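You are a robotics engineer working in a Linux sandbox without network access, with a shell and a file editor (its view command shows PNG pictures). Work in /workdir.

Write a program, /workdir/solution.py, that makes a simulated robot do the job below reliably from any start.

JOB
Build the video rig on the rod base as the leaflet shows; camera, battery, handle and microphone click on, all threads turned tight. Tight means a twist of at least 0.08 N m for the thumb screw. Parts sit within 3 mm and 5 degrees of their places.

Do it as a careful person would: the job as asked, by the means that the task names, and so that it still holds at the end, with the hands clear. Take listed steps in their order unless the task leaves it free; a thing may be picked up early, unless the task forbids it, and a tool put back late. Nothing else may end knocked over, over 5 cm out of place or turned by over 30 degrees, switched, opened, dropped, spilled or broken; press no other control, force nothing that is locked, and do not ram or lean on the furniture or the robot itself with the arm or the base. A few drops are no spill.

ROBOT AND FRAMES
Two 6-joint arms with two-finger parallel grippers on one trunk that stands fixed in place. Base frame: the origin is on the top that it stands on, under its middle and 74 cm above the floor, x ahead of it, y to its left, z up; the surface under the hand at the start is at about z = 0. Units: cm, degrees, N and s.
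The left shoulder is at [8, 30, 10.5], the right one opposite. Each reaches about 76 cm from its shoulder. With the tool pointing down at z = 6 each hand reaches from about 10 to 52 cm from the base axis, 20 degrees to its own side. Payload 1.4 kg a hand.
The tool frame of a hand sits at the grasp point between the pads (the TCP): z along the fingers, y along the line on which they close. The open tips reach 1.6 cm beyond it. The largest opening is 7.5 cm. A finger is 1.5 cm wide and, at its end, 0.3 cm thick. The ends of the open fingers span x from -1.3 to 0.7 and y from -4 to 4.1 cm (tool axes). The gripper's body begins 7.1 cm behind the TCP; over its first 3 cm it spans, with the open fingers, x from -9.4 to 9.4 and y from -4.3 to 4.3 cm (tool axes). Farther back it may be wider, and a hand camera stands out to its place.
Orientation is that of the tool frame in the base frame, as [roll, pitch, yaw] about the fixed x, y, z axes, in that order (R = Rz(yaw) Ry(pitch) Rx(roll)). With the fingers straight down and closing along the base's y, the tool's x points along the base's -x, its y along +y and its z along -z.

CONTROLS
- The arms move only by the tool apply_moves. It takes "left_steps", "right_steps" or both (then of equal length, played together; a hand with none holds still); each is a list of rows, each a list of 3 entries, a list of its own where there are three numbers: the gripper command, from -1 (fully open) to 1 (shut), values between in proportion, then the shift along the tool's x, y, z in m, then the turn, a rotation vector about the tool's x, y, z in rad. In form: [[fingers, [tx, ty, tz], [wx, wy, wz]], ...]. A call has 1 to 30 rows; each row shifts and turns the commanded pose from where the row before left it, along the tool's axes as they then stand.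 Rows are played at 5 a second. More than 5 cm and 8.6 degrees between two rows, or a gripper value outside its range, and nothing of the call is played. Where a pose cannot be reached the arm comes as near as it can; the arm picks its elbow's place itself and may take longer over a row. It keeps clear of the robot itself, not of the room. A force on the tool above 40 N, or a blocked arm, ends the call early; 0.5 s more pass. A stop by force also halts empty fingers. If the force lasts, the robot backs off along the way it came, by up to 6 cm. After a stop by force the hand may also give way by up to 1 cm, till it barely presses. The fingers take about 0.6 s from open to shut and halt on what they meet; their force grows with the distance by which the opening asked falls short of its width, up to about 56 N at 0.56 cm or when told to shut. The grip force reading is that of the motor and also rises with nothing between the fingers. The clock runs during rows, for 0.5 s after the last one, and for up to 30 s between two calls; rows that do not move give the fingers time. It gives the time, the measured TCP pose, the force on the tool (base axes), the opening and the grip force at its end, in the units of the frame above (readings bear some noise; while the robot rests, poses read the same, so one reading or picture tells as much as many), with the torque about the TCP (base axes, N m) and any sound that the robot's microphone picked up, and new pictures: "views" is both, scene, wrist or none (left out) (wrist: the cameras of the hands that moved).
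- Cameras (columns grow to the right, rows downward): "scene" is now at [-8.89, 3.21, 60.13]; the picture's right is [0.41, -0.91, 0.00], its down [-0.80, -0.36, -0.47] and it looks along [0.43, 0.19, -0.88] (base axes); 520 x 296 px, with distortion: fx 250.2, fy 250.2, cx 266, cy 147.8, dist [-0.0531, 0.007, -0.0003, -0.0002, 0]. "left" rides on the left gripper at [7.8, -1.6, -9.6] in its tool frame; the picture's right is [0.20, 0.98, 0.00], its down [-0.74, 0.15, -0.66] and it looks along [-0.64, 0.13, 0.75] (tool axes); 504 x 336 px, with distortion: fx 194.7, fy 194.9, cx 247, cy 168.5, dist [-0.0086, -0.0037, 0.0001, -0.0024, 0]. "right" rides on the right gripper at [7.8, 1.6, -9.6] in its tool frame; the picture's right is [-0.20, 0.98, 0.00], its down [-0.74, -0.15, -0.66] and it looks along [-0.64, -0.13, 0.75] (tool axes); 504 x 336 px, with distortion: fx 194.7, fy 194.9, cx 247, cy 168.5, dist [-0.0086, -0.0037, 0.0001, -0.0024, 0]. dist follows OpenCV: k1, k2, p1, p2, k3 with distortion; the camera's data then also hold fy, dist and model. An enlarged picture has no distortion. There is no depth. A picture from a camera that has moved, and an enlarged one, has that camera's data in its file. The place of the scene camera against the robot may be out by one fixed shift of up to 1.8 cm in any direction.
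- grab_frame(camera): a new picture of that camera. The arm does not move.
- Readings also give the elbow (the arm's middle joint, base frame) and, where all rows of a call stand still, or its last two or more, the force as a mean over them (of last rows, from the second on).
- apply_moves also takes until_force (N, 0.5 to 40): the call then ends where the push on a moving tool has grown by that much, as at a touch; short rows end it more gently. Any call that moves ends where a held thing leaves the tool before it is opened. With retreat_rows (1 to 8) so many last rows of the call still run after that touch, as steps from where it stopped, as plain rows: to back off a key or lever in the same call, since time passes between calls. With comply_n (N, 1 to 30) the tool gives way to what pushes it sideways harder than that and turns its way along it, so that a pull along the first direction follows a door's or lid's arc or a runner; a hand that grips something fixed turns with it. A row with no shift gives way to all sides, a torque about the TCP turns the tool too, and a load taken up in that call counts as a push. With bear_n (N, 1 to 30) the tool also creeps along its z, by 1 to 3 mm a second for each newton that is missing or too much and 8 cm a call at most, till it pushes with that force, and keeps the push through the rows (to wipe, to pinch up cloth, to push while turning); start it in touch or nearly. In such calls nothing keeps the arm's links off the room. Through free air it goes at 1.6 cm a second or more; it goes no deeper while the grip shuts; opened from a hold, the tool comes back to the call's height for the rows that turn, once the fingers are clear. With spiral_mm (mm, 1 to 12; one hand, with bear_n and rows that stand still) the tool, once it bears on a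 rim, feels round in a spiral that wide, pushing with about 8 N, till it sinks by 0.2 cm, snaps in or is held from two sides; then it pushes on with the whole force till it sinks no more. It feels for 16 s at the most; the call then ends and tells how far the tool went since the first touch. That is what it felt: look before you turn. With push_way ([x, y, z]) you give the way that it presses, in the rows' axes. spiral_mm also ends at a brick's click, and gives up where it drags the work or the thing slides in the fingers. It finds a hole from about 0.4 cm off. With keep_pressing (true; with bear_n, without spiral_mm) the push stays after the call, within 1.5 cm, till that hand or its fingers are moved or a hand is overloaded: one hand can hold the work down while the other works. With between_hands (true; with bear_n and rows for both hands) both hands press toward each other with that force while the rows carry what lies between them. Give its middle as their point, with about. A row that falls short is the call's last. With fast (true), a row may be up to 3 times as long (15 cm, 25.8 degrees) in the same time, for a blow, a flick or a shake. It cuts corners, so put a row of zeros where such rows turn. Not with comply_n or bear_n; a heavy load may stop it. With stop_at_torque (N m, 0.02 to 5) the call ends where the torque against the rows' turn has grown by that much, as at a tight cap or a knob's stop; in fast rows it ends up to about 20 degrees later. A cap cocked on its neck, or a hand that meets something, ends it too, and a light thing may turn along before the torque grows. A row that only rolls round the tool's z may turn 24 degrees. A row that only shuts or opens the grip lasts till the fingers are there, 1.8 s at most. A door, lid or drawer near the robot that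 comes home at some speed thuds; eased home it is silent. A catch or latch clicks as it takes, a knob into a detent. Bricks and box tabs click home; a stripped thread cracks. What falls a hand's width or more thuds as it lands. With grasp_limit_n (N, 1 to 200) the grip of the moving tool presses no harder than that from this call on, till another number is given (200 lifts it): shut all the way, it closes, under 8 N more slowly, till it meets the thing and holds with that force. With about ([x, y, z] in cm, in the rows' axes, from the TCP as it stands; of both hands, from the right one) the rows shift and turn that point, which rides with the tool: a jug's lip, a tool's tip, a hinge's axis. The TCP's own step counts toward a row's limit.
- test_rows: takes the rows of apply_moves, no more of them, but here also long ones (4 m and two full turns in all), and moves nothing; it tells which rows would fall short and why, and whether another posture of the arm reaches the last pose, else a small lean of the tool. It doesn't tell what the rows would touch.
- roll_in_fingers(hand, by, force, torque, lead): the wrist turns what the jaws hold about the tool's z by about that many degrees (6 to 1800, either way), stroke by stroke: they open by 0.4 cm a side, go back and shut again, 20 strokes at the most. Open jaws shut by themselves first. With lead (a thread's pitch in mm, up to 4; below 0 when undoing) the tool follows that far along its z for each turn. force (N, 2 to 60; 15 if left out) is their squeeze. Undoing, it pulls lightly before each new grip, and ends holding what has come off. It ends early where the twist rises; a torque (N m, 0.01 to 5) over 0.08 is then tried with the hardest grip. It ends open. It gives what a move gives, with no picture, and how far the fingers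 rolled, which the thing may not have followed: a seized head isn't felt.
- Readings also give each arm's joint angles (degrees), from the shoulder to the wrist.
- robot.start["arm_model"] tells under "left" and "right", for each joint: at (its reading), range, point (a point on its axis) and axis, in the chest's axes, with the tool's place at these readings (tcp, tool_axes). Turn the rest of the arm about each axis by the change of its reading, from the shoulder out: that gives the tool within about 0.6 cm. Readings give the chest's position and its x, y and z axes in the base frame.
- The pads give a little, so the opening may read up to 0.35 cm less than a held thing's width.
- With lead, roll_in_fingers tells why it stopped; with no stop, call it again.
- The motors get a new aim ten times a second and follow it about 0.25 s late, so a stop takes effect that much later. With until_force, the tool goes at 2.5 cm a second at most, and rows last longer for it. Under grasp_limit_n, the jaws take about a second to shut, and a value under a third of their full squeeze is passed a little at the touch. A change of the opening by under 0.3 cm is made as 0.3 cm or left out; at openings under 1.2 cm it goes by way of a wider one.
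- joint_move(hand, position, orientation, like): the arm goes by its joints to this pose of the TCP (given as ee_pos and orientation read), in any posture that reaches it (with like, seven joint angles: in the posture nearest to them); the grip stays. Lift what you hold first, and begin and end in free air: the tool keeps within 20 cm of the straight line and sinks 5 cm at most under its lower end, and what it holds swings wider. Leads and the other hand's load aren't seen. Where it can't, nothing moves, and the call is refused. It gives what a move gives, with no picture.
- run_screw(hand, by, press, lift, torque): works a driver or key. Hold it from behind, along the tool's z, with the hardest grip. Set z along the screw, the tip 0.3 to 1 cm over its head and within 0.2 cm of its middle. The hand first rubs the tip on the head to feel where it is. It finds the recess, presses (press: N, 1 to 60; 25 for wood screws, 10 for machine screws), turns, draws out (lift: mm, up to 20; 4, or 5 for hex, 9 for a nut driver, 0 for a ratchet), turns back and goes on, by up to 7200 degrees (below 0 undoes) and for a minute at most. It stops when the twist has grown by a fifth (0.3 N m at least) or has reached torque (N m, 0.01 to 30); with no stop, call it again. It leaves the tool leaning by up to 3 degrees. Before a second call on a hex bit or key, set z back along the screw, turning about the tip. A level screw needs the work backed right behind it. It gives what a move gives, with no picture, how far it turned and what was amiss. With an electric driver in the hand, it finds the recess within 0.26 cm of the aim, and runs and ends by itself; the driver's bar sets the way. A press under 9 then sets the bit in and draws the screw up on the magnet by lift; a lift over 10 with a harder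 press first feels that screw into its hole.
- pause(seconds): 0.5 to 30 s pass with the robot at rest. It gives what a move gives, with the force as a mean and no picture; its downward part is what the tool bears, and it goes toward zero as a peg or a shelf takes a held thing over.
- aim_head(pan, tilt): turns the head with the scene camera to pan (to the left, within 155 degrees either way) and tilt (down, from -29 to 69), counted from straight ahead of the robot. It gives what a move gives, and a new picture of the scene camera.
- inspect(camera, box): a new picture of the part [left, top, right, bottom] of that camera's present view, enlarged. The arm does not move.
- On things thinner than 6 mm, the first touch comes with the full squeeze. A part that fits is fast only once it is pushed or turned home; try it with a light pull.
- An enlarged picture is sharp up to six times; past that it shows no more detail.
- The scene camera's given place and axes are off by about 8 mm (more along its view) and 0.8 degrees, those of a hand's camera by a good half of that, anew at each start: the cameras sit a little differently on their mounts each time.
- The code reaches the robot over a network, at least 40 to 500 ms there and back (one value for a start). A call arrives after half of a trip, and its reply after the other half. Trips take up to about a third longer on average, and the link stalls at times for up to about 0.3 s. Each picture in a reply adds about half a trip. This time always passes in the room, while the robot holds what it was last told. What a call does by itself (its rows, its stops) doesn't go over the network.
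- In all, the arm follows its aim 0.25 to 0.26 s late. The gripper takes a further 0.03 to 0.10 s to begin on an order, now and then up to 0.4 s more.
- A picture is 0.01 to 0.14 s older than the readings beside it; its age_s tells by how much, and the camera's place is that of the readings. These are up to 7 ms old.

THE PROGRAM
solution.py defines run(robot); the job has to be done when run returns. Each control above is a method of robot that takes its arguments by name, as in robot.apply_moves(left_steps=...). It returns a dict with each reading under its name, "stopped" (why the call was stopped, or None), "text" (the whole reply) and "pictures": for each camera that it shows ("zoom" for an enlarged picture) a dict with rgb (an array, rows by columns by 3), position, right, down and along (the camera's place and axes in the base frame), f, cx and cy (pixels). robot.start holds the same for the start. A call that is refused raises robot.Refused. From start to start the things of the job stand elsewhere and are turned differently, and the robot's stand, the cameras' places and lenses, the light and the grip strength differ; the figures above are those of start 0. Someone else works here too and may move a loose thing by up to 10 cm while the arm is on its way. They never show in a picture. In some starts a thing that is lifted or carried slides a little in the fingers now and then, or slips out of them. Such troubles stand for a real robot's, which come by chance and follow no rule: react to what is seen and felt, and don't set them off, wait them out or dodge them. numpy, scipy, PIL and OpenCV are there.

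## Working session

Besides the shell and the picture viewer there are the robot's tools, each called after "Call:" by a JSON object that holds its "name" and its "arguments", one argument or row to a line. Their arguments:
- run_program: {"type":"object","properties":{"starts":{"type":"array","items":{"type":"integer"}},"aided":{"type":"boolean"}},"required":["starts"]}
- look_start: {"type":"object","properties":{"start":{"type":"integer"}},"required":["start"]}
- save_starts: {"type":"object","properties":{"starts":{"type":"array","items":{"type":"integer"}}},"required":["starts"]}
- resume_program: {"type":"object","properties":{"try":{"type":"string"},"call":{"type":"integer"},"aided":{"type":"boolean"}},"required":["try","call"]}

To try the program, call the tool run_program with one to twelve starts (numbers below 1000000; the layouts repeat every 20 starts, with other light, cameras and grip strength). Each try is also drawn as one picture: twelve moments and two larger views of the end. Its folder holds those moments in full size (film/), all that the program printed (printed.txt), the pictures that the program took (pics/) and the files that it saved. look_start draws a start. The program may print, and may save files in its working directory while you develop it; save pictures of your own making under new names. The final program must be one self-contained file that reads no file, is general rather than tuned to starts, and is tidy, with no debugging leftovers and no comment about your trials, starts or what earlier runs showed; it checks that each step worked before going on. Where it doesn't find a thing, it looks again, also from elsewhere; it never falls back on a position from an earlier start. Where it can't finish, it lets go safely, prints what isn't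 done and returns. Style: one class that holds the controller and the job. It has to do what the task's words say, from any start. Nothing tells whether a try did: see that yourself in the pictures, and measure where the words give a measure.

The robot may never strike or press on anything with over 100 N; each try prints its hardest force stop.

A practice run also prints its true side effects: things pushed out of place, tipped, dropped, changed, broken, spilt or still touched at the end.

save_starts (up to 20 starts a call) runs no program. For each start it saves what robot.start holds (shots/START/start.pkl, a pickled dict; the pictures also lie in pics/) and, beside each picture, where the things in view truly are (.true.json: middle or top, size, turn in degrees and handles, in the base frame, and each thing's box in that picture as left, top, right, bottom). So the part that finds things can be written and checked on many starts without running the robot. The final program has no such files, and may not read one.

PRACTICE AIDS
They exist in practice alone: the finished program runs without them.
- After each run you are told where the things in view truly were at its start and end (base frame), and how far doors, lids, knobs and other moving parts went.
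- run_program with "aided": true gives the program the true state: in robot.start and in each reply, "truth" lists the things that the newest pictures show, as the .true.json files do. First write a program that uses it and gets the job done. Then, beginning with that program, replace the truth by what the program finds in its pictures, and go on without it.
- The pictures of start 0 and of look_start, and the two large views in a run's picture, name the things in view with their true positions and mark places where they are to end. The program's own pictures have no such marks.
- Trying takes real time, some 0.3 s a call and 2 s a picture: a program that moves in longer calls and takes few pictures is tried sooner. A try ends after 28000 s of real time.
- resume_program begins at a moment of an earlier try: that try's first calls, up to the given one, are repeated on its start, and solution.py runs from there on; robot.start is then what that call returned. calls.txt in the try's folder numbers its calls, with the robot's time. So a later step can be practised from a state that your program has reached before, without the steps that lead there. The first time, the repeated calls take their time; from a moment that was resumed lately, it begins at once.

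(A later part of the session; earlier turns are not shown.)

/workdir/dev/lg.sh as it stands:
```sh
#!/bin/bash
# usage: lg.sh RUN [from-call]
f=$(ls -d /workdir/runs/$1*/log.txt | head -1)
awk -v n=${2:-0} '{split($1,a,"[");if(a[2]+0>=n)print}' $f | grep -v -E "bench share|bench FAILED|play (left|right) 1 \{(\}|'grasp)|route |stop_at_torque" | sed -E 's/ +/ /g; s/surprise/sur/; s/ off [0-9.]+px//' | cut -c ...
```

```bash
cd /workdir; dev/lg.sh 044 0 200 | grep -v -E "see .*share|settle" | head -120
```

```text
[487 1391s 3r] CHECKPOINT STEP hood
[491 1408s 15r] PLAN hood 0.5s 1>lT0 l15:1.8
[491 1408s 15r] PLAN hood 0.5s 1>lT0 l15:1.8
[491 1408s 15r] PICK hood left w 6.34 grasp [ 0. 3.17 10. ] [ 0. 0. -1.]
[502 1433s 36r] PLAN hood 0.3s 0>lT0 l15:1.0
[502 1433s 36r] PUT hood left None [-18.59 7.25 0. -0. -0. -2.62]
[511 1450s 65r] advance to -0.30 got 0.35 lag [ 0.11 0.41 1.07 -0.96 -0.26 -0.03] F [0.9, 0.4, 4.0] side [-0.11 -0.15 -0. ] [-0.58 -0.02 -0.24]
[517 1454s 72r] LEFT hood [-18.63 7.05 0.35 -0.01 -0.01 -2.62] off [0.4 0.55] [([13.0, 6.4, 5.3], 120.0, 0)]
[517 1454s 72r] PLAN hood 0.0s 15>l15:0.6
[517 1454s 72r] PICK hood left w 6.34 grasp [-0.03 3.17 10. ] [ 0.26 0. -0.97]
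[528 1482s 91r] PLAN hood 0.0s 15>l15:0.2
[528 1482s 91r] PUT hood left hood [ 0. 13.7 1.7 0. 0. 0. ]
[539 1503s 118r] advance to 3.15 got 3.53 lag [ 0.03 0.11 0.11 -0.51 0.84 -0.36] F [-0.7, 0.8, -0.7] side [-0.1 -0.08 0.09] [ 0.95 0.03 -0.21]
[546 1513s 132r] advance to 3.15 got 3.60 lag [-0.21 0.19 0.01 -0.35 0.6 -0.35] F [0.8, 0.5, -0.4] side [-0.05 -0.06 0.08] [ 0.68 -0.02 0.14]
[553 1523s 148r] advance to 3.15 got 3.57 lag [-0.08 0.21 -0.01 -0.31 0.67 -0.57] F [-0.5, 1.4, -0.9] side [-0.06 -0.07 0.08] [ 0.79 -0.08 -0.23]
[561 1536s 164r] advance to 3.15 got 3.69 lag [-0.02 -0.1 0.09 -0.46 1.17 -0.39] F [0.8, 1.1, -2.7] side [-0.04 -0.11 -0.13] [ 1.31 0.11 -0.04]
[568 1546s 177r] advance to 3.15 got 3.32 lag [-0.18 0.12 -0.08 -0.16 0.01 0.06] F [-0.7, -0.4, -1.0] side [-0.17 -0. 0.08] [0.02 0.12 0.36]
[569 1548s 181r] advance to 2.02 got 2.18 lag [-0.11 0.16 0. -0.24 0.03 -0.05] F [0.0, 0.1, -0.7] side [-0.06 -0.01 0.06] [0.06 0.07 0.16]
[570 1551s 186r] advance to 0.88 got 0.98 lag [-0.03 0.15 0.09 -0.24 0.11 -0.05] F [-0.5, -0.3, -0.6] side [-0.04 -0.01 0.1 ] [ 0.11 -0.04 0.03]
[571 1554s 190r] advance to 0.00 got 0.18 lag [-0.12 0.27 -0.06 -0.25 -0.01 -0.18] F [-0.4, -0.2, 0.0] side [-0.09 -0. 0.09] [0.05 0.04 0.05]
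[572 1556s 193r] advance to 0.00 got 0.04 lag [ 0.01 -0.02 0.25 -0.39 0.09 0.1 ] F [0.3, -1.2, -1.0] side [-0.05 -0.01 0.09] [0.12 0.12 0.1 ]
[579 1561s 204r] LEFT hood [-0.02 14.2 1.76 -0.02 0.01 0.01] off [0.5 1.22] [([30.0, 19.5, 6.8], -89.0, 1)]
[589 1579s 221r] advance to 0.00 got 0.34 lag [-0.14 -0.1 0.25 -0.59 0.35 -0.4 ] F [0.4, -0.2, 0.3] side [-0.04 -0.05 0.06] [ 0.59 0.28 -0.05]
[590 1581s 225r] advance to 0.00 got 0.37 lag [-0.16 -0.11 0.26 -0.6 0.39 -0.43] F [-0.8, 0.5, 1.4] side [-0.03 -0.05 0.06] [ 0.63 0.26 -0.03]
[592 1584s 232r] advance to -0.35 got 0.05 lag [-0.05 0.14 0.06 -0.57 0.62 -0.42] F [0.2, 1.1, -0.1] side [-0.1 -0.07 0.08] [ 0.8 0.08 -0.16]
[594 1587s 239r] advance to -0.44 got 0.03 lag [-0.15 0.11 0.06 -0.62 0.55 -0.47] F [-0.2, -0.4, 0.2] side [-0.09 -0.07 0.06] [ 0.78 0.18 -0.04]
[601 1592s 252r] LEFT hood [-0.08 14.2 1.74 -0.02 0.01 0.01] off [0.51 1.1 ] [([30.0, 19.5, 6.8], -90.0, 1)]
[611 1611s 269r] advance to 0.00 got 0.30 lag [-0.15 0.24 -0.08 -0.39 0.2 -0.25] F [-0.7, 0.1, 0.7] side [-0.11 -0.03 0.06] [0.32 0.14 0.08]
[612 1614s 274r] advance to -0.41 got -0.02 lag [-0.04 0.3 -0.07 -0.56 0.6 -0.32] F [-0.1, 1.2, 1.1] side [-0.16 -0.06 0.08] [ 0.74 0.06 -0.11]
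[614 1617s 281r] advance to -0.89 got -0.10 lag [-0.42 0.33 -0.01 -0.87 0.87 -0.8 ] F [0.9, 0.3, 2.2] side [-0.13 -0.1 0.13] [ 1.18 0.14 -0.03]
[616 1620s 288r] advance to -1.19 got -0.19 lag [-0.49 0.4 0.11 -1.24 1.19 -0.97] F [0.1, 1.8, 2.4] side [-0.16 -0.13 0.2 ] [ 1.59 0.16 -0.04]
[618 1624s 298r] advance to -1.41 got -0.18 lag [-0.77 0.61 -0.08 -1.26 1.37 -1.12] F [-0.7, 3.2, 1.3] side [-0.16 -0.15 0.21] [1.78 0.07 0.13]
[620 1627s 306r] advance to -1.41 got -0.20 lag [-0.72 0.59 -0.07 -1.26 1.38 -1.08] F [0.9, 2.1, 3.0] side [-0.17 -0.15 0.2 ] [1.79 0.08 0.12]
[627 1632s 317r] LEFT hood [-0.12 13.67 1.73 -0.02 0.01 0. ] off [0.13 1.03] [([29.9, 18.9, 6.8], -90.0, 1)]
[627 1632s 317r] DONE hood hood error 0.36 [([29.9, 18.9, 6.8], -90.0, 1)]
[627 1632s 317r] CHECKPOINT STEP green filter
[631 1645s 325r] PLAN green filter 0.2s 28>l29:0.9
[631 1645s 326r] PLAN green filter 0.2s 28>l29:0.9
[631 1645s 326r] PICK green filter left w 0.6 grasp [-0.3 0. 9.02] [ 0.5 0. -0.87]
[642 1672s 347r] PLAN green filter 0.1s 27>l29:0.4
[642 1672s 347r] PUT green filter left green filter [-0.1 14.58 4.57 -0.02 0.01 0. ]
[654 1693s 372r] advance to 6.35 got 6.38 lag [-0.06 -0. 0.08 -0.11 0.07 -0.02] F [-0.1, -0.8, -0.7] side [0.02 0.09 0. ] [0.09 0. 0.14]
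[656 1696s 377r] advance to 5.05 got 5.07 lag [-0. -0.07 0.13 -0.21 0.15 0.09] F [-0.9, 1.2, -1.9] side [-0.01 0.05 0. ] [0.16 0.07 0.14]
[657 1699s 381r] advance to 3.77 got 3.73 lag [-0.11 -0.23 0.12 -0.04 0.07 -0.03] F [1.9, -1.7, 1.2] side [0.1 0.09 0. ] [0.15 0.1 0.22]
[658 1702s 385r] advance to 2.43 got 2.40 lag [ 0.04 -0.09 0.02 -0.02 0.1 -0.03] F [-0.1, 0.6, -0.1] side [-0. -0. 0.] [ 0.15 0.04 -0.06]
[659 1705s 388r] advance to 1.10 got 1.10 lag [-0.01 -0.04 0.02 0.06 0.01 -0. ] F [0.4, -0.1, -0.6] side [ 0.03 -0.01 -0. ] [-0. -0.03 0.01]
[660 1708s 391r] advance to 0.00 got 0.11 lag [-0.05 -0.26 0.48 -0.38 -0.03 -0.01] F [-0.2, -0.6, 0.5] side [0.05 0.01 0. ] [0.07 0.16 0.07]
[661 1710s 395r] advance to -0.30 got 0.08 lag [ 0.01 0.04 0.75 -0.48 -0.01 -0.12] F [-0.4, 0.5, 2.0] side [ 0.07 -0.06 -0. ] [-0.12 -0.25 -0.14]
[667 1714s 403r] LEFT green filter [ 0.91 14.74 5.5 0.05 -0.14 -0.04] off [1.38 9.69] [([30.0, 16.6, 9.3], -90.0, 1)]
[678 1733s 418r] advance to 0.00 got 0.18 lag [0.22 0.23 0.06 0.15 0.69 0.02] F [0.4, 0.0, 1.4] side [ 0.07 -0.01 -0. ] [ 0.29 -0.68 -0.03]
[679 1736s 421r] advance to -0.30 got 0.14 lag [ 0.01 0.56 0.31 -0.01 0.49 0.01] F [-0.8, 0.5, 3.7] side [ 0.13 0.07 -0. ] [-0.1 -0.95 0.2 ]
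[685 1740s 429r] LEFT green filter [-0.11 14.62 4.59 0. 0.03 -0.01] off [0.08 1.76] [([30.2, 16.6, 9.3], -90.0, 1)]
[685 1740s 429r] DONE green filter green filter error 0.35 [([30.2, 16.6, 9.3], -90.0, 1)]
[685 1740s 429r] CHECKPOINT STEP orange filter
[689 1753s 436r] PLAN orange filter 0.2s 30>l29:0.9
[689 1753s 436r] PLAN orange filter 0.2s 30>l29:0.9
[689 1753s 436r] PICK orange filter left w 0.6 grasp [-0.3 0. 9.02] [ 0.5 -0. -0.87]
[700 1779s 455r] PLAN orange filter 0.1s 29>l29:0.5
[700 1779s 455r] PUT orange filter left orange filter [-0.08 16.35 4.55 -0.02 0.01 0. ]
[712 1800s 480r] advance to 6.35 got 6.30 lag [ 0.08 0.1 -0.22 0.12 0.28 0.04] F [0.0, -0.4, -0.3] side [-0.01 0.02 -0. ] [ 0.2 -0.1 -0.02]
[714 1803s 485r] advance to 5.01 got 5.02 lag [ 0.12 0.14 -0.13 0.02 0.41 0.14] F [-0.2, 0.7, 0.5] side [-0.03 0.03 -0. ] [ 0.24 -0.18 0.07]
[715 1806s 488r] advance to 3.72 got 3.76 lag [ 0.05 0.05 0.02 -0.11 0.39 0.17] F [-0.2, -1.0, -0.8] side [-0. 0.07 -0. ] [ 0.24 -0.13 0.21]
[716 1809s 493r] advance to 2.46 got 2.42 lag [-0.08 0.08 -0.17 0.11 0.16 -0.01] F [-0.1, -1.1, -0.8] side [ 0.04 0.12 -0. ] [ 0.12 -0.07 0.2 ]
[717 1812s 497r] advance to 1.12 got 1.17 lag [ 0.09 0.02 0.07 -0.06 0.25 0.08] F [-0.5, 0.1, 0.3] side [ 0. -0.01 -0. ] [ 0.14 -0.13 0. ]
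[718 1814s 501r] advance to 0.00 got 0.08 lag [ 0.02 0.2 -0.07 0.12 0.29 0.03] F [1.1, 0.3, -0.2] side [ 0.04 0.05 -0. ] [ 0.09 -0.33 0.1 ]
[719 1817s 505r] advance to -0.30 got 0.05 lag [-0.16 0.57 0.16 -0. 0.23 -0.12] F [-1.5, -0.5, 1.8] side [ 0.11 0.17 -0.01] [-0.13 -0.73 0.29]
[725 1821s 513r] LEFT orange filter [-0.09 16.47 4.51 -0. 0.03 -0.01] off [0.14 1.56] [([30.1, 18.5, 9.3], -90.0, 1)]
[725 1821s 513r] DONE orange filter orange filter error 0.31 [([30.1, 18.5, 9.3], -90.0, 1)]
[725 1821s 513r] CHECKPOINT STEP battery
[729 1834s 520r] PLAN battery 0.6s 23>r67:1.3
[729 1834s 521r] PLAN battery 0.6s 23>r67:1.3
[729 1834s 521r] PICK battery right w 5.2 grasp [ 0. -0.09 3.54] [ 0. 0.92 -0.38]
[741 1863s 542r] PLAN battery 0.5s 20>r67:0.4
[741 1863s 542r] PUT battery right battery [ 0. -6.1 4.8 0. 0. 0. ]
[754 1888s 576r] advance to -0.05 got 0.39 lag [ 0.08 0.42 0.11 0.22 0.74 -0.29] F [0.5, -2.0, 0.3] side [-0.03 0.07 0. ] [ 0.77 -0.18 0.32]
[755 1891s 580r] advance to -0.30 got 0.38 lag [ 0.18 0.77 0.15 0.2 1.02 -0.54] F [-0.9, -3.6, 0.3] side [-0.02 0.04 0. ] [ 1.08 -0.19 0.3 ]
[761 1895s 588r] LEFT battery [ 0.03 -6.14 4.93 -0.01 0. -0. ] off [0.14 0.33] [([30.0, -4.1, 8.2], -90.0, 0)]
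[770 1915s 607r] push 9.0 [0.1, 0.0, 8.3] [-0.2 -6.13 13.46] [-0.07 2.29 1.63 0.61 -1.63 0.26]
[771 1916s 610r] play right 6 {} lag [-0.08 3.35 2.74 1.09 -2.27 0.36] F [-1.0, -0.1, 13.3] w 0.0 ['heard: snap']
[771 1916s 610r] push 14.0 [-1.0, -0.1, 13.3] [-0.25 -6.01 13.34] [-0.08 3.35 2.74 1.09 -2.27 0.36]
[772 1919s 613r] push 0.0 [0.7, 0.0, 1.3] [-0.18 -5.98 13.54] [-0.14 -0.12 0.03 -0.1 0.08 -0.08]
[776 1921s 617r] DONE battery battery error 0.16 [([30.0, -4.1, 8.0], -90.0, 0)]
[776 1921s 617r] CHECKPOINT STEP handle
[780 1934s 627r] PLAN handle 0.6s 14>rH l37:4.8
[780 1934s 627r] PLAN handle 0.6s 14>rH l37:4.8
[780 1934s 627r] PICK handle right w 2.0 grasp [-0.87 -2.77 3.8 ] [ 0.97 -0.26 0. ]
[792 1964s 651r] PLAN handle 0.5s 14>rH l37:2.5
[795 1968s 658r] PICK handle left w 2.38 grasp [0. 0.55 4.51] [ 0. -0.61 -0.79]
[808 2000s 697r] PLAN handle 0.4s 55>l37:0.2
[808 2000s 697r] PUT handle left handle [ 0.01 0.84 12.06 0. -0. 0. ]
[822 2034s 744r] advance to -0.05 got 0.14 lag [-0.13 0.02 0.31 -0.13 -0.25 0.07] F [2.7, -0.5, 1.6] side [ 0.1 0.02 -0. ] [-0.31 0.04 0.19]
[823 2036s 748r] advance to -0.30 got 0.14 lag [-0.14 0.25 0.54 -0.32 -0.3 0.27] F [-0.1, 0.3, -0.6] side [ 0.07 0.03 -0. ] [-0.51 -0.03 0.35]
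[829 2040s 754r] LEFT handle [ 0.05 0.79 12.15 0. -0.01 0.01] off [0.15 0.49] [([30.0, 2.8, 14.6], 90.0, 0)]
[838 2056s 767r] play left 6 {} lag [-0.09 2.25 1.87 2.38 0.82 -0.51] F [1.2, -0.8, 8.5] w 0.0 ['heard: snap']
[838 2056s 767r] push 9.0 [1.2, -0.8, 8.5] [-0.32 1.07 18.68] [-0.09 2.25 1.87 2.38 0.82 -0.51]
[839 2058s 770r] push 0.0 [0.2, 1.4, -0.4] [-0.3 1.08 18.82] [-0.07 0.06 -0.17 -0.04 -0.05 -0. ]
[843 2061s 774r] DONE handle handle error 0.16 [([30.0, 2.8, 14.4], 91.0, 0)]
[843 2061s 774r] CHECKPOINT STEP microphone
[847 2074s 783r] PLAN microphone 1.1s 44>rH l52:3.2
[847 2074s 784r] PLAN microphone 1.1s 44>rH l52:3.2
[847 2074s 784r] PICK microphone right w 1.96 grasp [ 0.61 -3.74 2.63] [-0.68 0.71 -0.18]
[859 2106s 806r] PLAN microphone 0.5s 44>rH l52:1.6
[862 2111s 812r] PICK microphone left w 1.96 grasp [-0.32 -0.56 3.02] [ 0.35 -0.71 -0.61]
[863 2113s 819r] TROUBLE no clear way for the left arm ['fit', 'fit', 'fetch', 'bring', 'hand_over', 'pick', 'pick', 'seize', 'travel', 'route', 'route']
[863 2113s 819r] CHECKPOINT trouble
[867 2120s 828r] CHECKPOINT STEP microphone
[869 2120s 830r] PLAN microphone 0.6s 50>rH l45:2.1
[869 2120s 830r] PLAN microphone 0.5s 50>rH l45:2.1
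[872 2125s 836r] PICK microphone left w 1.96 grasp [ 0. -0.56 3.11] [ 0. -0.71 -0.71]
[883 2154s 864r] TROUBLE the fingers did not close on the microphone ['fit', 'fit', 'fetch', 'bring', 'hand_over', 'pick', 'pick', 'seize']
[883 2154s 864r] CHECKPOINT trouble
[883 2154s 864r] CHECKPOINT end
[883 2154s 864r] END pics 143
```

```bash
cd /workdir; wc -l src/*.py dev/*.py | tail -50
```

```text
   479 src/a_geo.py
   137 src/b_arm.py
   241 src/c_parts.py
   371 src/d_belief.py
   199 src/e_move.py
   197 src/f_plan.py
   257 src/g_hands.py
   221 src/h_job.py
    33 dev/boot.py
    22 dev/boot2.py
     5 dev/build.py
  2102 dev/core.py
    68 dev/fit.py
   458 dev/geo.py
   129 dev/hooks.py
    51 dev/k2.py
    35 dev/kin.py
    13 dev/lay.py
    60 dev/models.py
    14 dev/mont.py
    12 dev/ov.py
    25 dev/replay.py
    24 dev/t10.py
    10 dev/t11.py
    48 dev/t12.py
    21 dev/t13.py
    17 dev/t14.py
    18 dev/t15.py
    48 dev/t16.py
    31 dev/t17.py
    15 dev/t18.py
    13 dev/t19.py
    12 dev/t2.py
    12 dev/t20.py
     6 dev/t21.py
    35 dev/t22.py
     7 dev/t3.py
    21 dev/t4.py
    16 dev/t5.py
    20 dev/t6.py
    15 dev/t7.py
    21 dev/t8.py
    22 dev/t9.py
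    27 dev/viz.py
     8 dev/x1.py
    16 dev/x2.py
     9 dev/x3.py
    21 dev/x4.py
  5642 total
```

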